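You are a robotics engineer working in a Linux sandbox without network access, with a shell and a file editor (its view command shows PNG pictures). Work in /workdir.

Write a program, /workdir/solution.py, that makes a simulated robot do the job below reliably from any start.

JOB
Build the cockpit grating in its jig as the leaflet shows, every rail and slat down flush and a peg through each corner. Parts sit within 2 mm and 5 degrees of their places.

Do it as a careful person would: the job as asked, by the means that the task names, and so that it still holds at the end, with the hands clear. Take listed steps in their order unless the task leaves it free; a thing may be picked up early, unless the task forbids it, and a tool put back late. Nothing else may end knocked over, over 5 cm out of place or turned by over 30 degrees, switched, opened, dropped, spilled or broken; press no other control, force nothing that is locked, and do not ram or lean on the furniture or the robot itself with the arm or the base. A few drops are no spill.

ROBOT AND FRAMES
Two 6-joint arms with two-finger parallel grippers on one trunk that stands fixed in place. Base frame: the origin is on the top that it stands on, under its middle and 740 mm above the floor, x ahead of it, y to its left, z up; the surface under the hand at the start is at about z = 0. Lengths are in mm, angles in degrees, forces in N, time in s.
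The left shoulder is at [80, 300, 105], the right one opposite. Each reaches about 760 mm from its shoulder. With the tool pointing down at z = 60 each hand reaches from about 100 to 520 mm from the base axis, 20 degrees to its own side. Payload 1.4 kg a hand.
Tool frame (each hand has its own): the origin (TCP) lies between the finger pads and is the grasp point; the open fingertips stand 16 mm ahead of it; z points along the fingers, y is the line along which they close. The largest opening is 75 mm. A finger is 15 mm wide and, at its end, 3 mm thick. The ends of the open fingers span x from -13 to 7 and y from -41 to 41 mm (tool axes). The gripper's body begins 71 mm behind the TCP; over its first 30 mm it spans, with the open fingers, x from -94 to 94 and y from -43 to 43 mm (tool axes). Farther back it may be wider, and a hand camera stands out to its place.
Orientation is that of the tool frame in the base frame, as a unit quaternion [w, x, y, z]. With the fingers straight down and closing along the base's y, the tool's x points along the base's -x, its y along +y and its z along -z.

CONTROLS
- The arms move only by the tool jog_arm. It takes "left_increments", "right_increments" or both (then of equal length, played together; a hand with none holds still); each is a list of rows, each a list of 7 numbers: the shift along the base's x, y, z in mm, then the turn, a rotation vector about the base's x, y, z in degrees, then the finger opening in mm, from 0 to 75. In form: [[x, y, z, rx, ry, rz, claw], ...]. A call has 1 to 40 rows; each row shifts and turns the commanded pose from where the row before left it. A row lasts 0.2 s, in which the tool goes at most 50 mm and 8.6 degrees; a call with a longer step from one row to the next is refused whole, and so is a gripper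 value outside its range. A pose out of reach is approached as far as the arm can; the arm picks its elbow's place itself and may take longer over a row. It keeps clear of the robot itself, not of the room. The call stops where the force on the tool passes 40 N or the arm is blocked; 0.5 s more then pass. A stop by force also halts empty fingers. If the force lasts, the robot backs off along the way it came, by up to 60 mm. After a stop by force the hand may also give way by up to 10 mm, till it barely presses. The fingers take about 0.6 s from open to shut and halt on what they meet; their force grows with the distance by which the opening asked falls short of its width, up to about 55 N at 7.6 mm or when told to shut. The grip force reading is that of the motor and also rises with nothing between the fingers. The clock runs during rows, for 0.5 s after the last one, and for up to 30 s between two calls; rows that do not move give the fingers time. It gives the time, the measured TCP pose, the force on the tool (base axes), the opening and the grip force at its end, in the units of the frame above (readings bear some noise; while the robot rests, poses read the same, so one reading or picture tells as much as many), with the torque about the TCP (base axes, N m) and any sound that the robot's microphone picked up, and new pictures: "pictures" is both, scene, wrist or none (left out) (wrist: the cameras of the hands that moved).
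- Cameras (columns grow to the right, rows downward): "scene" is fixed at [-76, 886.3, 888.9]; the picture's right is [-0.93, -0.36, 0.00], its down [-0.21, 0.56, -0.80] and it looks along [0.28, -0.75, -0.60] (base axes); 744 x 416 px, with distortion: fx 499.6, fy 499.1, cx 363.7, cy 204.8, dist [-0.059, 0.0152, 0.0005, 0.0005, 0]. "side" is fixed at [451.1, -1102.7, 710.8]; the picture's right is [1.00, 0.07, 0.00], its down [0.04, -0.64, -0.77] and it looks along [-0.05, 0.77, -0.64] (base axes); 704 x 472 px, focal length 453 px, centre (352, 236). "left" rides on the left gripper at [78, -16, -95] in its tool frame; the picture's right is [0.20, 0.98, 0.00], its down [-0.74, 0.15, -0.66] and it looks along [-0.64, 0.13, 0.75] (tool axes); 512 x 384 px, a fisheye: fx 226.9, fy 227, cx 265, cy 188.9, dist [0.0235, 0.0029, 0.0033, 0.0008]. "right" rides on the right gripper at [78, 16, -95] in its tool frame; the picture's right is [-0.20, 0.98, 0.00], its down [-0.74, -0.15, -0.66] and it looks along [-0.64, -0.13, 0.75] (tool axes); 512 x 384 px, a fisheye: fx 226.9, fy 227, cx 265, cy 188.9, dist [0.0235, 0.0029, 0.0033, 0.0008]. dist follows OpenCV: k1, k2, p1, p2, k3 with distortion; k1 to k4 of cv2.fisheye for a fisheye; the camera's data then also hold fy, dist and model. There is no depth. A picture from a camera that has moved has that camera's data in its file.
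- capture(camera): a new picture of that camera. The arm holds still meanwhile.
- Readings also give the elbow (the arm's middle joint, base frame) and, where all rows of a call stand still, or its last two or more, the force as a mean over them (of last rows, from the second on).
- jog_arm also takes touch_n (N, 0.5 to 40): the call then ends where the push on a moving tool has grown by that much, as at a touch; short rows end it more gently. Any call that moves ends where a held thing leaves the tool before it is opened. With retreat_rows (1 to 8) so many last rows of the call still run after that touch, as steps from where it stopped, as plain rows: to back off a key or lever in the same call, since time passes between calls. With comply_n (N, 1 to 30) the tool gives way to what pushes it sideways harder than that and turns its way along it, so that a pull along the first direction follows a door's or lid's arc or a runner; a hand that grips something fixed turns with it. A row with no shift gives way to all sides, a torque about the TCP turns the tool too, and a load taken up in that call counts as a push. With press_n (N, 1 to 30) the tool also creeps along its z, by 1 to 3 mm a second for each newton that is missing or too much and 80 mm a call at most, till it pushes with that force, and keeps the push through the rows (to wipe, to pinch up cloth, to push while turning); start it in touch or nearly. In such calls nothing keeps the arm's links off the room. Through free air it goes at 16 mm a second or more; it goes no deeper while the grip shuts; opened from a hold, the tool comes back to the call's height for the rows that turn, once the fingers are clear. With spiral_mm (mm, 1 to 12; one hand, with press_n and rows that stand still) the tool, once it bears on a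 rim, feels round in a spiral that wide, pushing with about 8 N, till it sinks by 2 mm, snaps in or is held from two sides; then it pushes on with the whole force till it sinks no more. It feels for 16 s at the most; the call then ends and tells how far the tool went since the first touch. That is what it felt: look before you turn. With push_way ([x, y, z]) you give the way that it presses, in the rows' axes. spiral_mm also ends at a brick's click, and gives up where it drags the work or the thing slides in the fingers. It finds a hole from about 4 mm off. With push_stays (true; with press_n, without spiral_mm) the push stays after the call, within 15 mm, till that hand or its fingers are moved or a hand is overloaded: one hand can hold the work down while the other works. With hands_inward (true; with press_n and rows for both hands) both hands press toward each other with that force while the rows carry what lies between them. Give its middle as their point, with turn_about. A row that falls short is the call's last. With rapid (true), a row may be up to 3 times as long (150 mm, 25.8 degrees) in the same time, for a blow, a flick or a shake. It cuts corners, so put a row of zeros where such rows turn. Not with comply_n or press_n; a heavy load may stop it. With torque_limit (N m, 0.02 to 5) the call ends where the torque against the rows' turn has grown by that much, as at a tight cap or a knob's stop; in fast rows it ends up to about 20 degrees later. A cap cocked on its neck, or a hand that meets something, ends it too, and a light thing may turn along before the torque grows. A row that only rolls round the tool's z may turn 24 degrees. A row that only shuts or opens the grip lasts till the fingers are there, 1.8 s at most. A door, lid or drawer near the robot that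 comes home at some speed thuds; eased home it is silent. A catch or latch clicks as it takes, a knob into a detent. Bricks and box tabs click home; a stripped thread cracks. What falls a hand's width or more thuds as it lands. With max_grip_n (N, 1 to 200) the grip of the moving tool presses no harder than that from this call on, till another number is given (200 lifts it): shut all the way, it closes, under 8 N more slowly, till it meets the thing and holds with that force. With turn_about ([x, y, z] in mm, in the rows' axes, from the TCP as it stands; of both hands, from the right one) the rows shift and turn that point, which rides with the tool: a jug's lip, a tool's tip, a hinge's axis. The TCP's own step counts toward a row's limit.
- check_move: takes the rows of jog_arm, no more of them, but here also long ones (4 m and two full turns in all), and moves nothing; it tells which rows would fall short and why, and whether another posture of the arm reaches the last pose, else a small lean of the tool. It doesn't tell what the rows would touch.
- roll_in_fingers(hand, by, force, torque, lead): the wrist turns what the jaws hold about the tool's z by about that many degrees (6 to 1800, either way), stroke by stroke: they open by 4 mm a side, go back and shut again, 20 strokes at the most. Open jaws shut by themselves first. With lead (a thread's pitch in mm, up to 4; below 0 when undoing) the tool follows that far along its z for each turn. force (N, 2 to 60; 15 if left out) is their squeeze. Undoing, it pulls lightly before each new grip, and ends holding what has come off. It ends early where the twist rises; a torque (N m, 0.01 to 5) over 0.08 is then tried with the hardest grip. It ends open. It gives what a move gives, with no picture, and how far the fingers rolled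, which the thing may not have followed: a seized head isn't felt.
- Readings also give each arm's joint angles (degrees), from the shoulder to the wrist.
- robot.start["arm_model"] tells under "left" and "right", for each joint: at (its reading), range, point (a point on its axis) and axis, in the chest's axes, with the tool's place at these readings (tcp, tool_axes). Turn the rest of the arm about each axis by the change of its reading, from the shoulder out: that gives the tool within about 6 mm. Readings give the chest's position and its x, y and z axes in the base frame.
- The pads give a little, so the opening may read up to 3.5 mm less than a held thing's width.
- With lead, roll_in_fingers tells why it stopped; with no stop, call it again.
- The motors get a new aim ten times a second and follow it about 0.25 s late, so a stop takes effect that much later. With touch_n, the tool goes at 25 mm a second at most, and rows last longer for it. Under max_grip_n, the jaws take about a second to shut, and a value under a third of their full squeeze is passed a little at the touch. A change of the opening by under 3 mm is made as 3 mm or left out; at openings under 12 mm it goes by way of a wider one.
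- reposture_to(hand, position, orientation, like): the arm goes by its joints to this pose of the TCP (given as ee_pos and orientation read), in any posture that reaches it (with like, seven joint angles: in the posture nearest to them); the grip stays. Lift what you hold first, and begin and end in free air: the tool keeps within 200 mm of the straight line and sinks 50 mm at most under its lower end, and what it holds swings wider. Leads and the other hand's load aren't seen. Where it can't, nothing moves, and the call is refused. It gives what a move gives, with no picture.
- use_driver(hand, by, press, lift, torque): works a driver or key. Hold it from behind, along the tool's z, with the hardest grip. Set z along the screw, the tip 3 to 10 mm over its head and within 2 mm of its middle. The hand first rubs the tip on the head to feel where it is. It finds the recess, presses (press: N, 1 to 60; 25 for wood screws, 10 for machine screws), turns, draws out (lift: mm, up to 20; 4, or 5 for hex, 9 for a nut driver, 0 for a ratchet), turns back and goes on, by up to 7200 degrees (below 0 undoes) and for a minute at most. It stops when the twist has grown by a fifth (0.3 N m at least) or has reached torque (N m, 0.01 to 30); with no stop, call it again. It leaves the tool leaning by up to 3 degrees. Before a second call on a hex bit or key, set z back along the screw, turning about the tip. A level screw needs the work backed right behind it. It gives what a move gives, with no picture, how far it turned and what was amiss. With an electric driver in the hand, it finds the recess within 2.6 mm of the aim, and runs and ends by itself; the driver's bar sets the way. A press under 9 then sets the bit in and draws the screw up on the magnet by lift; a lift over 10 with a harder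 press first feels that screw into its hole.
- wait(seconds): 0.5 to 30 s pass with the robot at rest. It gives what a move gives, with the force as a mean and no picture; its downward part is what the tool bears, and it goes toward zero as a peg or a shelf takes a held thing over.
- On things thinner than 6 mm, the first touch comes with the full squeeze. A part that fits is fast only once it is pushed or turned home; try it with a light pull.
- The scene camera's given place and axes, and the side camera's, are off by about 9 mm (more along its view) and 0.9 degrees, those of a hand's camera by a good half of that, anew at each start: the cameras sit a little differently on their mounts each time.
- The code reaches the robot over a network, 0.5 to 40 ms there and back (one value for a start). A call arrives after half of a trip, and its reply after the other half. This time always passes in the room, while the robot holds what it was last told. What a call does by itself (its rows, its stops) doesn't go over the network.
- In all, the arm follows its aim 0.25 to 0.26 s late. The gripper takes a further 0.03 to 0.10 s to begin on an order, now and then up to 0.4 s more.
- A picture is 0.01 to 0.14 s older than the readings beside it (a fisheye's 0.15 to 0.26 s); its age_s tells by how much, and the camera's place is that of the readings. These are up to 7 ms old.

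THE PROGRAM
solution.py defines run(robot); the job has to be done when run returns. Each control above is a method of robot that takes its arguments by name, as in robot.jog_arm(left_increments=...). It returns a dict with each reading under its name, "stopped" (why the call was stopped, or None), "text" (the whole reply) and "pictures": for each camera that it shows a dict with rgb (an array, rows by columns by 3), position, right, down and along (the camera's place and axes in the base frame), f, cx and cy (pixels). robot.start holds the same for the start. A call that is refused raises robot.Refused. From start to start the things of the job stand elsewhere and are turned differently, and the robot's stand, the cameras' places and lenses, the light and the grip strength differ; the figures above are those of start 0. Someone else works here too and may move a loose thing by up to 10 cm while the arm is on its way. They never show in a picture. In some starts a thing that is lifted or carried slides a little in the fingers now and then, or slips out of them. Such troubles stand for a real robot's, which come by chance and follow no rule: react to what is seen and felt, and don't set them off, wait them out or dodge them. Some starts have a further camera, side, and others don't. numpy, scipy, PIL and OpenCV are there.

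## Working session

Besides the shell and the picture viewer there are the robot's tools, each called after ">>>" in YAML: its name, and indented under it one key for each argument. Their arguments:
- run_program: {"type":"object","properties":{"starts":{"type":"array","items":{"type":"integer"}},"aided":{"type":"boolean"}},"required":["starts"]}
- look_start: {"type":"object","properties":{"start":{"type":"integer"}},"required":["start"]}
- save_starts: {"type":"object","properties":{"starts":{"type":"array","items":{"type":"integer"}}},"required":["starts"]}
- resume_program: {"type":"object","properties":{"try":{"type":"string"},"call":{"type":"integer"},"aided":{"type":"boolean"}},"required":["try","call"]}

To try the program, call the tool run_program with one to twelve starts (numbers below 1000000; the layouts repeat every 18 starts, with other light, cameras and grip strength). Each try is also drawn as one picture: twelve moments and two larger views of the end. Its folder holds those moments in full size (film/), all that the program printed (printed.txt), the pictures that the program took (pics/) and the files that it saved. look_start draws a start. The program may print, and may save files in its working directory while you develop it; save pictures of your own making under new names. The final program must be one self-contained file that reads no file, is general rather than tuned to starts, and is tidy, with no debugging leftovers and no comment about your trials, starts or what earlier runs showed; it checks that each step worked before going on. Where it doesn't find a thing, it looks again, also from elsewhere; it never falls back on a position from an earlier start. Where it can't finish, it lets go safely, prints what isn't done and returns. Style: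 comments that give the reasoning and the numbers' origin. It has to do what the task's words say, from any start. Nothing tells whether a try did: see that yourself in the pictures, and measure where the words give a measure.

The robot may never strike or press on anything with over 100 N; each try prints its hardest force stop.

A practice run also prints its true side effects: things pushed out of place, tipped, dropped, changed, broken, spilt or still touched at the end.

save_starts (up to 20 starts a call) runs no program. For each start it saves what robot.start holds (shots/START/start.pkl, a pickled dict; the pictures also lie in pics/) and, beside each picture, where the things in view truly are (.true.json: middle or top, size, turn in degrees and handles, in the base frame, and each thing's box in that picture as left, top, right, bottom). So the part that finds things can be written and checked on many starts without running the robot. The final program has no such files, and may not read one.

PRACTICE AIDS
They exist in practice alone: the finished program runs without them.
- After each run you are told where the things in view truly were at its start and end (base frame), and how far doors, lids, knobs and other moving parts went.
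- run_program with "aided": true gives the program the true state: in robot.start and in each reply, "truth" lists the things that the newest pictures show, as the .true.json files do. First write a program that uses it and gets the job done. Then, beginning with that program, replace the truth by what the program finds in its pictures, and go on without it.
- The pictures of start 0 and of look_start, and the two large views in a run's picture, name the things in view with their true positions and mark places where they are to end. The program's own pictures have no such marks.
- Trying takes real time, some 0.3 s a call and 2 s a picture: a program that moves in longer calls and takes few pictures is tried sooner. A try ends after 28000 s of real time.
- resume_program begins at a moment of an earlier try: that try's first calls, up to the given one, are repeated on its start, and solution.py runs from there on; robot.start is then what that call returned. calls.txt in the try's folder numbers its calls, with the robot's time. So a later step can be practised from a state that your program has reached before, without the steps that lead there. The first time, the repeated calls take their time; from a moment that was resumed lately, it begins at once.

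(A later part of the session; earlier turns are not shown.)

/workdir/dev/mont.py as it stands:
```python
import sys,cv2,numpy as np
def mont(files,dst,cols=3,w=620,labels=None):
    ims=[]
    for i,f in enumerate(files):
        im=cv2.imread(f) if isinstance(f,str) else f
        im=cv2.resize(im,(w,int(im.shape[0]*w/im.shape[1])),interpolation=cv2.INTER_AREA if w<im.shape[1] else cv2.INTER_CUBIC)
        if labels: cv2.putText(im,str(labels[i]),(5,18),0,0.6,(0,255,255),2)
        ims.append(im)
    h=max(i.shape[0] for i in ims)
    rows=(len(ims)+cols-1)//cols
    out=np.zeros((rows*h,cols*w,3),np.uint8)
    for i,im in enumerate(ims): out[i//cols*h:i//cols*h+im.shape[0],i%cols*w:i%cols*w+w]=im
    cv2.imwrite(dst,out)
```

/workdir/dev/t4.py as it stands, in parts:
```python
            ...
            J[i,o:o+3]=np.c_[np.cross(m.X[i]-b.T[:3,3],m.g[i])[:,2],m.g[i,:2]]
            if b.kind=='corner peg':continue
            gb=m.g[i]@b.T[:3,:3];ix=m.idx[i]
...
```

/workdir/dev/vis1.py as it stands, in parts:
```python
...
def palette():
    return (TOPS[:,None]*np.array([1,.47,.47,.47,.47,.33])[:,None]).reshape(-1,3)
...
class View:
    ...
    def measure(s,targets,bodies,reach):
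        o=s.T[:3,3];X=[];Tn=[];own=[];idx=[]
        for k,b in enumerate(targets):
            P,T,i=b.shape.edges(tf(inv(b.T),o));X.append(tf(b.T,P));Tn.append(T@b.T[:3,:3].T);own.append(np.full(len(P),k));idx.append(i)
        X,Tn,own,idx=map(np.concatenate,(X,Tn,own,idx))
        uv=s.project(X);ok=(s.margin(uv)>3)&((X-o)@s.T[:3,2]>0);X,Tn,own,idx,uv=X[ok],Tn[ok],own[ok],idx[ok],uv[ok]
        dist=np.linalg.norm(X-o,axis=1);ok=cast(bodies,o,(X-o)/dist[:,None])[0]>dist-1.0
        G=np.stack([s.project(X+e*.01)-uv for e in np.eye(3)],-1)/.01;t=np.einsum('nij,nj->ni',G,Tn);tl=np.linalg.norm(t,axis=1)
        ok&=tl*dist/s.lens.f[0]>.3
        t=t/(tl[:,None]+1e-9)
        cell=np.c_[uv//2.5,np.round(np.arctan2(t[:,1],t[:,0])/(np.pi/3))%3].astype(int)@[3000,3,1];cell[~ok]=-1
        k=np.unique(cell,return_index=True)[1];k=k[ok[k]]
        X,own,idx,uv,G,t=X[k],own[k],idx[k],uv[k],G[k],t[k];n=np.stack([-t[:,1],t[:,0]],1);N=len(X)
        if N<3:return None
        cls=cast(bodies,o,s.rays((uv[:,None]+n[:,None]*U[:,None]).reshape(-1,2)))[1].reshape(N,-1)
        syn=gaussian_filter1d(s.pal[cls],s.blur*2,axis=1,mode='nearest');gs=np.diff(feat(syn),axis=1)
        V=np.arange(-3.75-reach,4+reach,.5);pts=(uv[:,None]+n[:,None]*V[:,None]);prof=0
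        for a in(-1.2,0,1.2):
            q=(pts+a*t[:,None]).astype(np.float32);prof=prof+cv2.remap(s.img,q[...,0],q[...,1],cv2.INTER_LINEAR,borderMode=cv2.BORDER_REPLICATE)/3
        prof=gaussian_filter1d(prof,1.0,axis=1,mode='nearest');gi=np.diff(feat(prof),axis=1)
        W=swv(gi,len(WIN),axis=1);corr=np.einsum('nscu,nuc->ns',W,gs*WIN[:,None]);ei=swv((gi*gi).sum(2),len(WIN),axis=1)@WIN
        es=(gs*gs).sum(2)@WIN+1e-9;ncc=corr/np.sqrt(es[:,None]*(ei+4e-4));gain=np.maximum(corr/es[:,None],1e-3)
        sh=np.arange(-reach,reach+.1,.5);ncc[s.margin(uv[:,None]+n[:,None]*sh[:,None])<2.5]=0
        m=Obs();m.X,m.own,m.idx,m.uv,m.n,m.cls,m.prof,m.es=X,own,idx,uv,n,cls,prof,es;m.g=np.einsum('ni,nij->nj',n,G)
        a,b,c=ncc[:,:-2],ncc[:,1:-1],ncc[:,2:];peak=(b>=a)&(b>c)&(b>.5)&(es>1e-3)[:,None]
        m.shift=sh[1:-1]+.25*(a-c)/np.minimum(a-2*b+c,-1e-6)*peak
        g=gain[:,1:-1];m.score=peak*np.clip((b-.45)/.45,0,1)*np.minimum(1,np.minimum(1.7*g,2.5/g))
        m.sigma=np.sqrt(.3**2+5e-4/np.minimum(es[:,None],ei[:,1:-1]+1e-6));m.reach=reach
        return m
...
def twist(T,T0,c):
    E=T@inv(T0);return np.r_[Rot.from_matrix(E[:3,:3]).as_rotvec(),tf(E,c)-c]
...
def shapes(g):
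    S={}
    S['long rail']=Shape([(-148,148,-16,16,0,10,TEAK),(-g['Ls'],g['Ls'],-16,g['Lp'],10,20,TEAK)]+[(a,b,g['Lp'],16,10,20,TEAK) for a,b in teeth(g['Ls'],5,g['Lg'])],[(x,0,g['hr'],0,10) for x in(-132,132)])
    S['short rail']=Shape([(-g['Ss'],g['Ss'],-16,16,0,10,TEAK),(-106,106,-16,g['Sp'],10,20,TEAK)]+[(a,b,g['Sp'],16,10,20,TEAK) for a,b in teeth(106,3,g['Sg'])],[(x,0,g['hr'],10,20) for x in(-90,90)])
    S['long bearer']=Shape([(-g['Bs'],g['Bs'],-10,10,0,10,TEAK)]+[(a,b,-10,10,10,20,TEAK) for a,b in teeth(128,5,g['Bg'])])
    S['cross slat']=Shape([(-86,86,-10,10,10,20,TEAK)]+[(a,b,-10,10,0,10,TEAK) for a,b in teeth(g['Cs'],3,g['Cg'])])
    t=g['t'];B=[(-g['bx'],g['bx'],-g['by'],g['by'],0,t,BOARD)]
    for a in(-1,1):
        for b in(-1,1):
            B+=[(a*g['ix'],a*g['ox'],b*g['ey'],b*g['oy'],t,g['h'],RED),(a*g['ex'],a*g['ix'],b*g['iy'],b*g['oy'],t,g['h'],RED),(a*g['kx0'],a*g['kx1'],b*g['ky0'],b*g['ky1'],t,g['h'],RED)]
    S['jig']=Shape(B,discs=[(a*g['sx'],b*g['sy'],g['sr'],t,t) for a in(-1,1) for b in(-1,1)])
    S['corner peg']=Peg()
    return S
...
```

```bash
cd /workdir
mkdir -p src; cat > dev/build.py <<'E'
import sys,glob
def source(): return '\n\n'.join(open(f).read().rstrip()+'\n' for f in sorted(glob.glob('/workdir/src/*.py')))
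if __name__=='__main__':
    s=source()
    for f in sys.argv[1:]: s+='\n\n'+open(f).read()
    open('/workdir/solution.py','w').write(s);compile(s,'solution.py','exec')
E
cat > dev/lib.py <<'E'
import sys,glob,pickle,json,time
sys.path.insert(0,'/workdir/dev')
for _f in sorted(glob.glob('/workdir/src/*.py')): exec(compile(open(_f).read(),_f,'exec'))
np.set_printoptions(precision=2,suppress=True,linewidth=200)
from mont import mont
def overlay(view,m,s=2):
    im=cv2.resize(view.rgb[:,:,::-1],None,fx=s,fy=s,interpolation=cv2.INTER_CUBIC)
    if m is not None:
        for (u,v),w,e in zip(m.uv,m.weight,m.telling):
            cv2.circle(im,(int((u+.5)*s*8-4),int((v+.5)*s*8-4)),8,(0,255,0) if w>.3 else (0,0,255) if e else (255,0,0),-1,cv2.LINE_AA,3)
    return im
E
cat > src/10_frames.py <<'E'
"""Build the cockpit grating in its jig.

The leaflet's order is kept: two long rails, two short rails, four corner pegs,
three long bearers, five cross slats.

Lengths are in mm, angles in radians unless multiplied by DEG. A pose is a 4x4
matrix; a twist is (rotation vector, shift) about a stated centre.
"""
import itertools

import cv2
import numpy as np
from numpy.lib.stride_tricks import sliding_window_view
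from scipy.ndimage import gaussian_filter1d

DEG = np.pi / 180
HANDS = ("left", "right")


# ---------------------------------------------------------------- frames

def rot_x(a):
    c, s = np.cos(a), np.sin(a)
    return np.array([[1, 0, 0], [0, c, -s], [0, s, c]])


def rot_y(a):
    c, s = np.cos(a), np.sin(a)
    return np.array([[c, 0, s], [0, 1, 0], [-s, 0, c]])


def rot_z(a):
    c, s = np.cos(a), np.sin(a)
    return np.array([[c, -s, 0], [s, c, 0], [0, 0, 1]])


def rot_about(vector):
    return cv2.Rodrigues(np.array(vector, float))[0]


def rot_vector(R):
    w = np.array([R[2, 1] - R[1, 2], R[0, 2] - R[2, 0], R[1, 0] - R[0, 1]]) / 2
    s, c = np.linalg.norm(w), (np.trace(R) - 1) / 2
    if s < 1e-4:
        return w if c > 0 else cv2.Rodrigues(np.ascontiguousarray(R))[0].ravel()
    return w * np.arctan2(s, c) / s


def pose(R=None, p=(0, 0, 0)):
    T = np.eye(4)
    if R is not None:
        T[:3, :3] = R
    T[:3, 3] = p
    return T


def shift(x=0.0, y=0.0, z=0.0):
    return pose(None, (x, y, z))


def inverse(T):
    return pose(T[:3, :3].T, -T[:3, :3].T @ T[:3, 3])


def apply(T, points):
    return np.asarray(points) @ T[:3, :3].T + T[:3, 3]


def unit(v):
    return v / (np.linalg.norm(v, axis=-1, keepdims=True) + 1e-12)


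def heading(T):
    return np.arctan2(T[1, 0], T[0, 0])


def motion(twist, centre):
    """The rigid motion that a twist about this centre stands for."""
    R = rot_about(twist[:3])
    return pose(R, centre - R @ centre + twist[3:])


def twist_between(T0, T1, centre):
    E = T1 @ inverse(T0)
    return np.r_[rot_vector(E[:3, :3]), apply(E, centre) - centre]


def blend(T0, T1, share):
    """A pose on the straight way from T0 to T1."""
    return motion(twist_between(T0, T1, T0[:3, 3]) * share, T0[:3, 3]) @ T0


def spread(turn, move):
    """Six standard deviations of a twist from degrees and millimetres."""
    return np.r_[np.broadcast_to(turn, 3) * DEG, np.broadcast_to(move, 3)]


# ---------------------------------------------------------------- the arms' build
# Link sizes are those of robot.start["arm_model"]. Joints here are: base turn,
# shoulder, elbow, wrist pitch, wrist lean, roll; all zero with the upper arm
# upright and the tool pointing down.

DOWN = np.diag([-1.0, 1.0, -1.0])
ARM_BASE = {"left": np.array([60.0, 300, 105]), "right": np.array([60.0, -300, 105])}
READ_SIGN = {"left": np.array([-1, 1, 1, 1, 1, 1]), "right": np.array([1, 1, 1, 1, -1, -1])}
SHOULDER, UPPER_ARM, FOREARM, WRIST = 20.0, 264.0, (245.0, 60.0), 74.05
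TOOL = pose(DOWN, (-44.0, 0, -166.25))
JOINT_MIN = np.array([-148, -88, -88, -178, -88, -118]) * DEG
JOINT_MAX = np.array([148, 118, 85, -2, 88, 118]) * DEG


def links(hand, q):
    """The frames of the six links and of the tool."""
    steps = (pose(rot_z(q[0]), ARM_BASE[hand]), pose(rot_y(q[1]), (SHOULDER, 0, 0)),
             pose(rot_y(q[2]), (0, 0, UPPER_ARM)), pose(rot_y(q[3]), (FOREARM[0], 0, FOREARM[1])),
             pose(rot_x(q[4]), (0, 0, -WRIST)), pose(rot_z(q[5])), TOOL)
    return list(itertools.accumulate(steps, np.matmul))


def forward(hand, q):
    return links(hand, q)[-1]


def solve_joints(hand, T):
    """Joint angles for a tool pose (elbow up), or None beyond the arm's length."""
    flange = T @ inverse(TOOL)
    w = flange[:3, 3] - ARM_BASE[hand]
    turn = np.arctan2(w[1], w[0])
    M = rot_z(-turn) @ flange[:3, :3]
    pitch = np.arctan2(M[0, 2], M[2, 2])
    x = np.hypot(w[0], w[1]) - SHOULDER + WRIST * np.sin(pitch)
    z = w[2] + WRIST * np.cos(pitch)
    fore = np.hypot(*FOREARM)
    c = (x * x + z * z - UPPER_ARM ** 2 - fore ** 2) / (2 * UPPER_ARM * fore)
    if abs(c) >= 1:
        return None
    bend = np.arccos(c)
    shoulder = np.arctan2(x, z) - np.arctan2(fore * np.sin(bend), UPPER_ARM + fore * c)
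    elbow = bend - np.arctan2(*FOREARM)
    return np.array([turn, shoulder, elbow, pitch - shoulder - elbow,
                     -np.arcsin(np.clip(M[1, 2], -1, 1)), np.arctan2(M[1, 0], M[1, 1])])


def within_limits(q, margin=2 * DEG):
    """The elbow also has to stay 16 degrees short of straight, where the arm loses its hold."""
    return (q is not None and (q > JOINT_MIN + margin).all() and (q < JOINT_MAX - margin).all()
            and q[2] > -np.arctan2(*FOREARM) + 16 * DEG)


def read_pose(reply, hand):
    w, *v = unit(np.array(reply[hand + "_orientation"], float))
    return pose(rot_about(unit(np.array(v)) * 2 * np.arctan2(np.linalg.norm(v), w)),
                reply[hand + "_ee_pos"])


def read_joints(reply, hand):
    """Joint readings are rounded to 0.1 degree, so they are refined by the finer position reading."""
    q = (np.delete(reply[hand + "_joint angles"], 2) - [0, 0, 90, 90, 90, 0]) * READ_SIGN[hand] * DEG
    T = forward(hand, q)
    J = np.array([twist_between(T, forward(hand, q + 1e-4 * e), T[:3, 3]) for e in np.eye(6)]).T / 1e-4
    weight = 1 / spread(0.06, 0.1) ** 2
    miss = twist_between(T, read_pose(reply, hand), T[:3, 3])
    return q + np.linalg.solve((J.T * weight) @ J + np.eye(6) / (0.04 * DEG) ** 2, J.T @ (weight * miss))


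def nominal_mount(hand):
    """The hand camera in the tool frame, as the task gives it."""
    s = 1 if hand == "right" else -1
    u, _, v = np.linalg.svd([[-0.203 * s, -0.738, -0.643], [0.979, -0.153 * s, -0.133 * s], [0, -0.657, 0.754]])
    return pose(u @ v, (78, 16 * s, -94.4))


class Calibration:
    """Where an arm's tool and camera truly are, given its joint readings.

    The unknowns are joint offsets, the base's tilt and shift, the camera's mount,
    the joints' sag under gravity and their backlash. They differ at each start
    and are learnt from the pictures; SPREAD is how far they may be from zero.
    """
    OFFSET, TILT, SHIFT, MOUNT, SAG, BACKLASH = (slice(0, 6), slice(6, 8), slice(8, 11), slice(11, 17),
                                                 slice(17, 21), slice(21, 27))
    SPREAD = np.r_[np.array([1.5, 1.5, 1.5, 3, 2, 2]) * DEG, [0.7 * DEG] * 2, [12] * 3, spread(0.6, 6),
                   np.array([0.05, 0.1, 0.8, 0.8]) * DEG, [0.12 * DEG] * 6]
    # Rough masses (kg) and centres of the links after the base, and each one's joint axis.
    MASSES = ((1.5, (0, 0, 130), 1), (1.0, (122, 0, 54), 1), (0.5, (0, 0, -57), 1), (1.1, (0, 0, -55), 0))
    MEAN_TORQUE = np.array([8.0, 5.0, 0, 0])

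    def __init__(self, hand):
        self.hand = hand
        self.values = np.zeros(len(self.SPREAD))
        self.nominal = nominal_mount(hand)

    def gravity_torque(self, q):
        frames = links(self.hand, q)[1:5]
        mass = np.array([m for m, _, _ in self.MASSES])
        centres = np.array([apply(T, c) for T, (_, c, _) in zip(frames, self.MASSES)])
        torque = []
        for k, (T, (_, _, axis)) in enumerate(zip(frames, self.MASSES)):
            lever = mass[k:] @ (centres[k:] - T[:3, 3])
            torque.append(9.81e-3 * (lever[0] * T[1, axis] - lever[1] * T[0, axis]))
        return np.array(torque) - self.MEAN_TORQUE

    def base(self, v):
        return motion(np.r_[v[self.TILT], 0, v[self.SHIFT]], ARM_BASE[self.hand])

    def joint_error(self, q, way, v):
        error = v[self.OFFSET] + v[self.BACKLASH] * way
        error[1:5] += v[self.SAG] * self.gravity_torque(q)
        return error

    def tool(self, q, way=0.0, values=None):
        """`way` is the sense, -1 to 1, in which each joint moved last."""
        v = self.values if values is None else values
        return self.base(v) @ forward(self.hand, q + self.joint_error(q, way, v))

    def mount(self, values=None):
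        v = self.values if values is None else values
        return motion(v[self.MOUNT], self.nominal[:3, 3]) @ self.nominal

    def camera(self, q, way, values=None):
        return self.tool(q, way, values) @ self.mount(values)

    def camera_slopes(self, q, way):
        """How the camera's twist changes with each unknown."""
        T = self.camera(q, way)
        steps = self.SPREAD * 1e-3
        return np.array([twist_between(T, self.camera(q, way, self.values + step), T[:3, 3])
                         for step in np.diag(steps)]).T / steps

    def joints(self, T, way=0.0, margin=2 * DEG):
        """The readings at which the tool truly is at T, or None out of reach."""
        q = solve_joints(self.hand, inverse(self.base(self.values)) @ T)
        if q is None:
            return None
        q = q - self.joint_error(q, way, self.values)
        return q if within_limits(q, margin) else None
E
cat > src/20_shapes.py <<'E'
# ---------------------------------------------------------------- the things' shapes
# The parts' outer sizes are the kit's; notches, holes and the jig were measured in
# close pictures. A bar lies along its x with its underside at z = 0.

LONG_RAIL, SHORT_RAIL, PEG, BEARER, SLAT = "long rail", "short rail", "corner peg", "long bearer", "cross slat"
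JIG, RACK, LEAFLET = "jig", "peg rack", "leaflet"
BARS = (LONG_RAIL, SHORT_RAIL, BEARER, SLAT)
PITCH = 42.0
BOARD_TOP, STOP_TOP, BAR_HEIGHT = 12.2, 18.6, 20.0
PEG_RADIUS, PEG_LENGTH = 5.85, 34.0
BEVEL = 0.7

BENCH, TEAK, BOARD, RED, PALE, STEEL, PAPER = range(7)
# Each material's colour on a face that looks up, and the shade of that face, of the
# four upright ones and of a bore's wall.
TOP_COLOURS = np.array([[105, 120, 145], [152, 104, 74], [182, 156, 124], [156, 100, 92], [200, 178, 145],
                        [95, 90, 85], [175, 172, 168]], float)
SHADES = np.array([1, 0.47, 0.47, 0.47, 0.47, 0.33])
PALETTE = (TOP_COLOURS[:, None] * SHADES[:, None]).reshape(-1, 3)


class Blocks:
    """A shape made of boxes (x0, x1, y0, y1, z0, z1, material), with bores and screw heads."""

    def __init__(self, boxes, bores=(), screws=()):
        boxes = np.array(boxes, float)
        self.los = np.minimum(boxes[:, 0:6:2], boxes[:, 1:6:2])
        self.his = np.maximum(boxes[:, 0:6:2], boxes[:, 1:6:2])
        self.lo, self.hi = self.los.min(0), self.his.max(0)
        self.materials = boxes[:, 6].astype(int)
        self.bores, self.screws = bores, screws
        rows = list(self.straight_edges())
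        for x, y, radius, _, top in (*bores, *screws):
            for a in np.linspace(0, 2 * np.pi, 14 if radius > 5 else 6, endpoint=False):
                out = np.array([np.cos(a), np.sin(a), 0])
                rows.append(np.r_[[x, y, top] + radius * out, -out[1], out[0], 0, 0, 0, 1, 0, 0, 0, 1])
        rows = np.array(rows)
        self.points, self.tangents, self.faces = rows[:, :3], rows[:, 3:6], rows[:, 6:12].reshape(-1, 2, 3)
        self.convex = rows[:, 12] > 0

    def straight_edges(self):
        """Points on the union's edges: where one or three of four neighbouring cells are solid."""
        grid = [np.unique(np.r_[self.los[:, a], self.his[:, a]].round(4)) for a in range(3)]
        cells = np.stack(np.meshgrid(*[(g[1:] + g[:-1]) / 2 for g in grid], indexing="ij"), -1)[..., None, :]
        solid = np.pad(((cells > self.los) & (cells < self.his)).all(-1).any(-1), 1)
        e = np.eye(3)
        for a, b, c in ((0, 1, 2), (1, 2, 0), (2, 0, 1)):
            for j, k in itertools.product(range(len(grid[b])), range(len(grid[c]))):
                around = solid.transpose(a, b, c)[1:-1, j:j + 2, k:k + 2].reshape(-1, 4)
                count = around.sum(1)
                code = np.where(count == 1, around.argmax(1), np.where(count == 3, 4 + around.argmin(1), -1))
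                cuts = np.r_[0, np.flatnonzero(np.diff(code)) + 1, len(code)]
                for first, last in zip(cuts, cuts[1:]):
                    if code[first] < 0:
                        continue
                    convex, corner = code[first] < 4, code[first] % 4
                    normals = np.r_[e[b] * (1 - corner // 2 * 2), e[c] * (1 - corner % 2 * 2)] * (1 if convex else -1)
                    start, length = grid[a][first], grid[a][last] - grid[a][first]
                    n, clear = max(1, round(length / (6 if length > 100 else 3.5))), min(1.2, length / 4)
                    for u in start + clear + (np.arange(n) + 0.5) * (length - 2 * clear) / n:
                        yield np.r_[e[a] * u + e[b] * grid[b][j] + e[c] * grid[c][k], e[a], normals, convex]

    def edges(self, eye):
        """Edge points that face the eye, their tangents, and how far the bevel sets their outline back."""
        sight = unit(eye - self.points)
        facing = np.einsum("nfi,ni->nf", self.faces, sight)
        seen = np.where(self.convex, (facing > 0).any(1), (facing > 0).all(1))
        across = unit(np.cross(sight, self.tangents))
        reach = np.einsum("nfi,ni->nf", self.faces, across)
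        outline = self.convex & (reach.prod(1) > 0)
        setback = -BEVEL * (outline * np.sign(reach[:, 0]) * np.abs(reach).min(1))[:, None] * across
        return self.points[seen], self.tangents[seen], setback[seen]

    def cast(self, eye, rays):
        """The rays that hit: their index, distance, the face's normal and its material."""
        slope = 1 / np.where(np.abs(rays) < 1e-9, 1e-9, rays)
        a, b = (self.lo - eye) * slope, (self.hi - eye) * slope
        hit = np.flatnonzero(np.maximum(np.minimum(a, b).max(1), 0) < np.maximum(a, b).min(1))
        a, b = (self.los - eye) * slope[hit, None], (self.his - eye) * slope[hit, None]
        near = np.minimum(a, b)
        depth = near.max(2)
        depth[(depth > np.maximum(a, b).min(2)) | (depth < 0)] = np.inf
        row = np.flatnonzero(np.isfinite(depth).any(1))
        box = depth[row].argmin(1)
        hit, depth, axis = hit[row], depth[row, box], near[row, box].argmax(1)
        rays, material = rays[hit], self.materials[box]
        normal = -np.eye(3)[axis] * np.sign(rays)
        at, keep = eye + rays * depth[:, None], np.ones(len(hit), bool)
        for x, y, radius, bottom, top in self.bores:
            inside = (axis == 2) & (np.hypot(at[:, 0] - x, at[:, 1] - y) < radius)
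            normal[inside] = 0
            out = at[inside] + rays[inside] * (top - bottom) / np.abs(rays[inside, 2:])
            keep[inside] = np.hypot(out[:, 0] - x, out[:, 1] - y) > radius
        for x, y, radius, _, _ in self.screws:
            material[(axis == 2) & (np.hypot(at[:, 0] - x, at[:, 1] - y) < radius)] = STEEL
        return hit[keep], depth[keep], normal[keep], material[keep]

    def distance(self, points):
        """Signed distance of points from the shape."""
        out = np.maximum(self.los - points[:, None], points[:, None] - self.his)
        return (np.linalg.norm(np.maximum(out, 0), axis=2) + np.minimum(out.max(2), 0)).min(1)

    def skin(self):
        """Points that stand for the shape in tests for room."""
        return self.points[self.convex][::3]


class Dowel:
    """A peg, along z from its foot."""
    lo = np.array([-PEG_RADIUS, -PEG_RADIUS, 0])
    hi = np.array([PEG_RADIUS, PEG_RADIUS, PEG_LENGTH])

    @staticmethod
    def ring(angles):
        return np.stack([np.cos(angles), np.sin(angles), 0 * angles], 1)

    def edges(self, eye):
        toward = np.arctan2(eye[1], eye[0])
        half = np.arccos(min(1, PEG_RADIUS / (np.hypot(eye[0], eye[1]) + 1e-6)))
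        angles = np.arange(16) * np.pi / 8
        out, along = self.ring(toward + angles), self.ring(toward + angles + np.pi / 2)
        points, tangents, setback = [], [], []
        for z, sense in ((0, -1), (PEG_LENGTH, 1)):
            rim = out * PEG_RADIUS + [0, 0, z]
            across = unit(np.cross(eye - rim, along))
            a, b = (across * out).sum(1), across[:, 2] * sense
            seen = (np.cos(angles) > np.cos(half)) | ((eye[2] - z) * sense > 0)
            points.append(rim[seen])
            tangents.append(along[seen])
            setback.append((-BEVEL * ((a * b > 0) * np.sign(a) * np.minimum(abs(a), abs(b)))[:, None] * across)[seen])
        heights = np.outer(np.arange(2, PEG_LENGTH - 1, 2.0), [0, 0, 1])
        for side in self.ring(toward + np.array([-half, half])):
            points.append(side * PEG_RADIUS + heights)
            tangents.append(0 * heights + [0, 0, 1])
            setback.append(0 * heights)
        return np.concatenate(points), np.concatenate(tangents), np.concatenate(setback)

    def cast(self, eye, rays):
        a, b = rays[:, 0] ** 2 + rays[:, 1] ** 2 + 1e-12, rays[:, :2] @ eye[:2]
        root = b * b - a * (eye[:2] @ eye[:2] - PEG_RADIUS ** 2)
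        hit = np.flatnonzero(root > 0)
        rays, a, b, root = rays[hit], a[hit], b[hit], np.sqrt(root[hit])
        rise = np.where(np.abs(rays[:, 2]) < 1e-9, 1e-9, rays[:, 2])
        caps = np.sort([-eye[2] / rise, (PEG_LENGTH - eye[2]) / rise], axis=0)
        wall = (-b - root) / a
        depth = np.maximum(caps[0], wall)
        keep = (depth < np.minimum(caps[1], (root - b) / a)) & (depth > 0)
        normal = np.where((caps[0] > wall)[:, None], np.outer(-np.sign(rise), [0, 0, 1]),
                          (eye + rays * depth[:, None]) * [1, 1, 0] / PEG_RADIUS)
        return hit[keep], depth[keep], normal[keep], np.full(keep.sum(), PALE)

    def distance(self, points):
        out = np.stack([np.hypot(points[:, 0], points[:, 1]) - PEG_RADIUS,
                        np.abs(points[:, 2] - PEG_LENGTH / 2) - PEG_LENGTH / 2], 1)
        return np.linalg.norm(np.maximum(out, 0), axis=1) + np.minimum(out.max(1), 0)

    def skin(self):
        ring = self.ring(np.arange(8) * np.pi / 4) * PEG_RADIUS
        return np.concatenate([ring + [0, 0, z] for z in np.linspace(0, PEG_LENGTH, 5)])


def teeth(half_length, notches):
    """The spans of wood that notches 20.5 mm wide leave standing along a bar."""
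    ends = [-half_length, *(PITCH * (k - (notches - 1) / 2) + s * 10.25 for k in range(notches) for s in (-1, 1)),
            half_length]
    return list(zip(ends[::2], ends[1::2]))


def make_shapes():
    corners = list(itertools.product((-1, 1), repeat=2))
    jig = [(-162.2, 162.2, -120.2, 120.2, 0, BOARD_TOP, BOARD)]
    for a, b in corners:
        for x0, x1, y0, y1 in ((148.4, 160, 58, 118.4), (99.9, 148.4, 106.6, 118.4), (99.9, 113.9, 59.55, 73.5)):
            jig.append((a * x0, a * x1, b * y0, b * y1, BOARD_TOP, STOP_TOP, RED))
    # Both kinds of rail have their pockets on their +y side.
    return {
        JIG: Blocks(jig, screws=[(a * 42, b * 63, 3.55, BOARD_TOP, BOARD_TOP) for a, b in corners]),
        LONG_RAIL: Blocks([(-148, 148, -16, 16, 0, 10, TEAK), (-115.75, 115.75, -16, 3.8, 10, 20, TEAK)]
                          + [(a, b, 3.8, 16, 10, 20, TEAK) for a, b in teeth(115.75, 5)],
                          bores=[(x, 0, 6.0, 0, 10) for x in (-132, 132)]),
        SHORT_RAIL: Blocks([(-73.8, 73.8, -16, 16, 0, 10, TEAK), (-106, 106, -16, 3.8, 10, 20, TEAK)]
                           + [(a, b, 3.8, 16, 10, 20, TEAK) for a, b in teeth(106, 3)],
                           bores=[(x, 0, 6.0, 10, 20) for x in (-90, 90)]),
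        BEARER: Blocks([(-115.75, 115.75, -10, 10, 0, 10, TEAK)]
                       + [(a, b, -10, 10, 10, 20, TEAK) for a, b in teeth(128, 5)]),
        SLAT: Blocks([(-86, 86, -10, 10, 10, 20, TEAK)] + [(a, b, -10, 10, 0, 10, TEAK) for a, b in teeth(73.8, 3)]),
        PEG: Dowel(),
    }


SHAPES = make_shapes()

# A finger's cross-sections in the tool frame, from tip to root: z, x from, x to, thickness.
FINGER = np.array([[19.5, 2, 6, 2.4], [12, -7, 7, 4], [0, -19, 7, 7], [-20, -39, 7, 14], [-40, -65, 7, 25],
                   [-56, -100, 7, 31]])
# The point of a fingertip that a picture shows as its apex; y counts outward from the pad.
FINGER_APEX = np.array([4.0, 1.2, 19.0])


class Thing:
    """Something on the bench, with the pose it is believed to have."""

    def __init__(self, kind, T):
        self.kind, self.shape, self.T = kind, SHAPES[kind], T
        self.middle = (self.shape.lo + self.shape.hi) / 2
        self.radius = np.linalg.norm(self.shape.hi - self.middle)
        self.held_by = None
        self.seat = None

    @property
    def centre(self):
        return apply(self.T, self.middle)

    def distance(self, points):
        return self.shape.distance(apply(inverse(self.T), points))
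E
cat > src/30_vision.py <<'E'
# ---------------------------------------------------------------- fitting shapes to pictures

class Lens:
    def __init__(self, picture):
        self.focal = np.array([picture["f"], picture.get("fy", picture["f"])])
        self.centre = np.array([picture["cx"], picture["cy"]])
        self.fisheye = picture.get("model") == "fisheye"
        k = np.array(picture.get("dist", np.zeros(5)), float)
        self.series = np.r_[k[3::-1], 1] if self.fisheye else np.r_[k[1::-1], 1]

    def project(self, points):
        r = np.hypot(points[..., 0], points[..., 1]) + 1e-9
        angle = np.arctan2(r, points[..., 2])
        t = angle if self.fisheye else np.tan(np.minimum(angle, 1.0))
        return points[..., :2] * (t * np.polyval(self.series, t * t) / r)[..., None] * self.focal + self.centre

    def rays(self, pixels):
        a = (pixels - self.centre) / self.focal
        t = r = np.hypot(a[..., 0], a[..., 1]) + 1e-9
        for _ in range(5):
            t = r / np.polyval(self.series, t * t)
        angle = t if self.fisheye else np.arctan(t)
        return np.concatenate([a * (np.sin(angle) / r)[..., None], np.cos(angle)[..., None]], -1)


def sample(image, pixels):
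    pixels = pixels.astype(np.float32)
    return cv2.remap(image, pixels[..., 0], pixels[..., 1], cv2.INTER_LINEAR, borderMode=cv2.BORDER_REPLICATE)


def tones(rgb):
    """Log brightness and two log colour ratios: steps in them don't depend on light or colour cast."""
    r, g, b = np.moveaxis(np.log(rgb + 8.0), -1, 0)
    return np.stack([(r + g + b) / 3, 1.5 * (r - g), 1.5 * (g - b)], -1)


def cast(things, eye, rays):
    """For each ray the distance to what it meets, that face's place in the palette and the thing's index."""
    depth = np.where(rays[:, 2] < -1e-6, -eye[2] / np.minimum(rays[:, 2], -1e-6), 1e5)
    colour, owner = np.zeros(len(rays), int), np.full(len(rays), -1)
    for k, thing in enumerate(things):
        R, offset = thing.T[:3, :3], thing.centre - eye
        gap = offset @ offset - thing.radius ** 2
        near = np.flatnonzero(rays @ offset > np.sqrt(gap)) if gap > 0 else np.arange(len(rays))
        if len(near):
            hit, t, normal, material = thing.shape.cast((eye - thing.T[:3, 3]) @ R, rays[near] @ R)
            hit = near[hit]
            # A thing believed to lie a little under the bench's top still covers it.
            front = t < depth[hit] + 8 * (owner[hit] < 0)
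            hit, normal = hit[front], normal[front] @ R.T
            side = np.round(np.arctan2(normal[:, 1], normal[:, 0]) / (np.pi / 2)).astype(int) % 4
            face = np.where(normal[:, 2] > 0.5, 0, np.where(normal.any(1), 1 + side, 5))
            depth[hit], colour[hit], owner[hit] = t[front], material[front] * len(SHADES) + face, k
    return depth, colour, owner


def gripper_mask(lens, mount, opening, size):
    """The pixels that a hand's own fingers and body cover."""
    mask = np.zeros(size, np.uint8)

    def cover(corners):
        corners = np.array(corners, float)
        fine = corners[:, None, None] + (corners[None, :, None] - corners[:, None, None]) * np.linspace(0, 1, 5)[:, None]
        pixels = lens.project(apply(inverse(mount), fine.reshape(-1, 3)))
        cv2.fillConvexPoly(mask, cv2.convexHull(pixels.round().astype(np.int32)), 1)

    for side, k in itertools.product((-1, 1), range(len(FINGER) - 1)):
        cover([(x, side * (opening / 2 + y), z) for z, x0, x1, t in FINGER[k:k + 2] for x in (x0, x1) for y in (0, t)])
    cover(list(itertools.product((8, -100), (-66, 66), (-52, -85))))
    cover(list(itertools.product((-10, -80), (-32, 32), (-85, -260))))
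    return cv2.dilate(mask, np.ones((3, 3), np.uint8)) > 0


class Edges:
    """Points on the things' edges and, along each one's normal, the places where a picture matches it."""

    def choose(self, expected, tolerance):
        """Each point's best match near the expected shift: its shift, weight (0 to 1) and error."""
        weight = self.score * np.exp(-0.5 * ((self.shifts - expected[:, None]) / tolerance) ** 2)
        best = np.arange(len(weight)), weight.argmax(1)
        return self.shifts[best], weight[best], self.errors[best]

    def agreement(self, thing):
        """The share of a thing's edges that the picture confirms, and how many there were to see."""
        own = (self.owner == self.things.index(thing)) & self.telling if thing in self.things else np.zeros(0, bool)
        return (float(self.weight[own].mean()), int(own.sum())) if own.any() else (0.0, 0)


class View:
    """A picture with the pose that its camera is believed to have."""
    ACROSS = np.arange(-3.75, 4, 0.5)                                  # a profile's pixels across an edge
    WINDOW = np.exp(-0.5 * (np.arange(-3.5, 3.6, 0.5) / 2.2) ** 2)
    BLUR = 2.0                                                         # the cameras' blur, in half pixels

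    def __init__(self, picture, T, hidden=None):
        self.rgb, self.lens, self.T = picture["rgb"], Lens(picture), T
        self.image = self.rgb.astype(np.float32)
        usable = np.zeros(self.rgb.shape[:2], np.uint8)
        usable[2:-2, 2:-2] = 1
        if self.lens.fisheye:
            # The fisheye's picture ends in a circle of about 262 pixels.
            v, u = np.indices(usable.shape)
            usable[np.hypot(u - self.lens.centre[0], v - self.lens.centre[1]) > 258] = 0
        if hidden is not None:
            usable[hidden] = 0
        self.free = cv2.distanceTransform(usable, cv2.DIST_L2, 3)
        self.palette = PALETTE

    @property
    def eye(self):
        return self.T[:3, 3]

    def project(self, points):
        return self.lens.project((points - self.eye) @ self.T[:3, :3])

    def rays(self, pixels):
        return self.lens.rays(pixels) @ self.T[:3, :3].T

    def margin(self, pixels):
        """How many pixels these places lie from anything that can't be used."""
        u, v = np.moveaxis(pixels.round().astype(int), -1, 0)
        return self.free[v.clip(0, self.free.shape[0] - 1), u.clip(0, self.free.shape[1] - 1)]

    def visible_edges(self, targets, things):
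        found = [[], [], [], []]
        for k, thing in enumerate(targets):
            points, tangents, setback = thing.shape.edges(apply(inverse(thing.T), self.eye))
            R = thing.T[:3, :3]
            for column, part in zip(found, (apply(thing.T, points), tangents @ R.T, setback @ R.T, [k] * len(points))):
                column.append(part)
        points, tangents, setback, owner = map(np.concatenate, found)
        pixels, distance = self.project(points), np.linalg.norm(points - self.eye, axis=1)
        seen = self.margin(pixels) > 3
        seen[seen] = cast(things, self.eye, unit(points[seen] - self.eye))[0] > distance[seen] - 1 - 9 * (points[seen, 2] < 0)
        slopes = np.stack([self.project(points + 0.01 * e) - pixels for e in np.eye(3)], -1) / 0.01
        along = np.einsum("nij,nj->ni", slopes, tangents)
        # Edges seen end-on say nothing; of the rest one per 2.5 pixels and direction is enough.
        seen &= np.linalg.norm(along, axis=1) * distance > 0.3 * self.lens.focal[0]
        direction = np.round(np.arctan2(along[:, 1], along[:, 0]) / (np.pi / 3)) % 3
        cell = np.where(seen, np.c_[pixels // 2.5, direction].astype(int) @ [3000, 3, 1], -1)
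        keep = np.unique(cell, return_index=True)[1]
        keep = keep[seen[keep]]
        e = Edges()
        e.things, e.points, e.owner, e.uv, e.along = list(targets), points[keep], owner[keep], pixels[keep], unit(along[keep])
        e.normal = e.along[:, ::-1] * [-1, 1]
        e.slope = np.einsum("ni,nij->nj", e.normal, slopes[keep])
        e.setback = (e.slope * setback[keep]).sum(1)
        return e

    def measure(self, targets, things, reach):
        """Draw the profile expected across each edge and look for it within `reach` pixels."""
        e = self.visible_edges(targets, things)
        if len(e.points) < 4:
            return None

        def line(steps):
            return e.uv[:, None] + e.normal[:, None] * steps[:, None]

        e.reach = reach
        e.colours = cast(things, self.eye, self.rays(line(self.ACROSS).reshape(-1, 2)))[1].reshape(len(e.uv), -1)
        drawn = np.diff(tones(gaussian_filter1d(self.palette[e.colours], self.BLUR, axis=1, mode="nearest")), axis=1)
        pixels = line(np.arange(-3.75 - reach, 4 + reach, 0.5))
        profile = sum(sample(self.image, pixels + a * e.along[:, None]) for a in (-1.2, 0, 1.2)) / 3
        e.profile = gaussian_filter1d(profile, 1.0, axis=1, mode="nearest")
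        seen = np.diff(tones(e.profile), axis=1)

        size = len(self.WINDOW)
        product = np.einsum("nscu,nuc->ns", sliding_window_view(seen, size, axis=1), drawn * self.WINDOW[:, None])
        seen_power = sliding_window_view((seen * seen).sum(2), size, axis=1) @ self.WINDOW
        drawn_power = ((drawn * drawn).sum(2) @ self.WINDOW + 1e-9)[:, None]
        # 4e-4 is the power that grain alone gives a profile.
        likeness = product / np.sqrt(drawn_power * (seen_power + 4e-4))
        steps = np.arange(-reach, reach + 0.1, 0.5)
        likeness[self.margin(line(steps)) < 2.5] = 0
        e.telling = drawn_power[:, 0] > 1e-3
        a, b, c = likeness[:, :-2], likeness[:, 1:-1], likeness[:, 2:]
        peak = (b >= a) & (b > c) & (b > 0.5) & e.telling[:, None]
        gain = np.maximum(product / drawn_power, 1e-3)[:, 1:-1]
        e.shifts = steps[1:-1] + peak * 0.25 * (a - c) / np.minimum(a - 2 * b + c, -1e-6) - e.setback[:, None]
        e.score = peak * np.clip((b - 0.45) / 0.45, 0, 1) * np.minimum(1, np.minimum(1.7 * gain, 2.5 / gain))
        e.errors = np.sqrt(0.3 ** 2 + 5e-4 / np.minimum(drawn_power, seen_power[:, 1:-1] + 1e-6))
        return e

    def learn_colours(self, e, shifts):
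        """Fit the palette to the matched profiles, since the faces' shades depend on the light."""
        good = np.flatnonzero(e.weight > 0.3)
        if len(good) < 20:
            return
        first = np.round((shifts + e.setback + e.reach)[good] * 2).astype(int).clip(0, int(4 * e.reach))
        seen = e.profile[good[:, None], first[:, None] + np.arange(len(self.ACROSS))][:, 2:-2].reshape(-1, 3)
        mix = gaussian_filter1d(np.eye(len(PALETTE), dtype=np.float32)[e.colours[good]], self.BLUR, axis=1, mode="nearest")
        mix = mix[:, 2:-2].reshape(-1, len(PALETTE))
        usual = PALETTE * seen.mean(0) / (mix @ PALETTE).mean(0)
        self.palette = np.maximum(np.linalg.solve(mix.T @ mix + 8 * np.eye(len(usual)), mix.T @ seen + 8 * usual), 5)

    def fit(self, targets, covariance, things, reaches, riders=()):
        """Move the camera and the targets till their edges match the picture.

        `covariance` is that of the twists of camera and targets, in this order. Riders move
        along with the camera. Returns the edges, with the twists and their new covariance.
        """
        items = [self, *targets]
        prior = np.linalg.inv(covariance)
        total = np.zeros(len(prior))
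        for reach in reaches:
            e = self.measure(targets, things, reach)
            if e is None:
                return None
            centres = [self.eye.copy()] + [thing.centre for thing in targets]
            J = np.zeros((len(e.points), len(prior)))
            J[:, :6] = -np.c_[np.cross(e.points - self.eye, e.slope), e.slope]
            for k, thing in enumerate(targets):
                own = e.owner == k
                J[own, 6 * k + 6:6 * k + 12] = np.c_[np.cross(e.points[own] - centres[k + 1], e.slope[own]), e.slope[own]]
                if thing in riders:
                    J[own, :6] = 0
            step = np.zeros(len(prior))
            for tolerance in np.geomspace(max(0.6 * reach, 1), max(0.15 * reach, 0.8), 7):
                shifts, e.weight, errors = e.choose(J @ step, tolerance)
                # Neighbouring points err alike, so six of them count as one.
                weights = e.weight / (errors ** 2 + (0.25 * tolerance) ** 2) / 6
                information = (J.T * weights) @ J + prior
                step = np.linalg.solve(information, J.T @ (weights * shifts) - prior @ total)
            total += step
            moves = [motion(twist, centre) for twist, centre in zip(step.reshape(-1, 6), centres)]
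            for item, move in zip(items, moves):
                item.T = (moves[0] @ move if item in riders else move) @ item.T
            if reach <= 5:
                self.learn_colours(e, shifts)
        e.twists, e.covariance = total, np.linalg.inv(information)
        return e


def find_fingertips(pictures, lens, mount, opening):
    """The pixels of both fingertips, or None.

    The fingers are dark and stay put in the picture, so the brightest of several
    pictures shows them as two clean wedges.
    """
    bright = np.max([cv2.GaussianBlur(rgb.max(2).astype(np.float32), (0, 0), 0.6) for rgb in pictures], axis=0)
    ahead, aside = np.meshgrid(np.arange(-34, 34, 0.25), np.arange(-30, 30, 0.25), indexing="ij")
    tips = []
    for side in (-1, 1):
        points = (np.array([FINGER_APEX, FINGER_APEX + [0, 1.8, -16]]) + [0, opening / 2, 0]) * [1, side, 1]
        tip, root = lens.project(apply(inverse(mount), points))
        axis = unit(tip - root)
        pixels = tip + ahead[..., None] * axis + aside[..., None] * axis[::-1] * [-1, 1]
        patch = sample(bright, pixels)
        dark, light = np.percentile(patch[:20], 12), np.percentile(patch[-100:], 30)
        labels = cv2.connectedComponents((patch < (dark + light) / 2).astype(np.uint8))[1]
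        if light < 1.4 * dark or not labels[:8].any():
            return None
        wedge = labels == np.bincount(labels[:8][labels[:8] > 0]).argmax()
        end = np.flatnonzero(wedge.any(1))[-1]
        # A fingertip is under 12 pixels wide.
        if not 10 < end < len(wedge) - 8 or wedge[end - 8].sum() > 48:
            return None
        tips.append(pixels[end - 8:end - 3][wedge[end - 8:end - 3]].mean(0) + 1.5 * axis)
    return np.array(tips)
E
cat > dev/t8.py <<'E'
from lib import *
log=pickle.load(open('runs/004_start0/log.pkl','rb'))
ims=[]
for h,ids in(('right',[1,2,9,12,16,27]),('left',[21,22,23,24,25])):
    L=Lens(log[ids[0]]['pictures'][h]);M=nominal_mount(h)
    u=find_fingertips([log[i]['pictures'][h]['rgb'] for i in ids],L,M,74.9)
    from scipy.optimize import least_squares
    r=least_squares(lambda x:(L.project(apply(inverse(shift(*x)@M),(FINGER_APEX+[0,37.45,0])*[[1,-1,1],[1,1,1]]))-u).ravel(),[0,0,0]);print(r.x,r.fun)
    M=shift(*r.x)@M
    for i in ([27,31,33] if h=='right' else [21]):
        im=cv2.resize(log[i]['pictures'][h]['rgb'][:,:,::-1],None,fx=2,fy=2)
        m=gripper_mask(L,M,log[i][h+'_grip_width'],(384,512))
        cv2.drawContours(im,cv2.findContours(cv2.resize(m.astype(np.uint8),None,fx=2,fy=2),cv2.RETR_LIST,cv2.CHAIN_APPROX_NONE)[0],-1,(0,255,0),1)
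        ims.append(im[260:,180:900])
mont(ims,'dev/a.png',4,480)
E
python3 dev/t8.py
```

```text
[-0.05  3.41 -8.31] [-0.01 -0.05  0.01  0.04]
[-5.14  5.37  7.64] [-0.    0.02  0.   -0.02]
```

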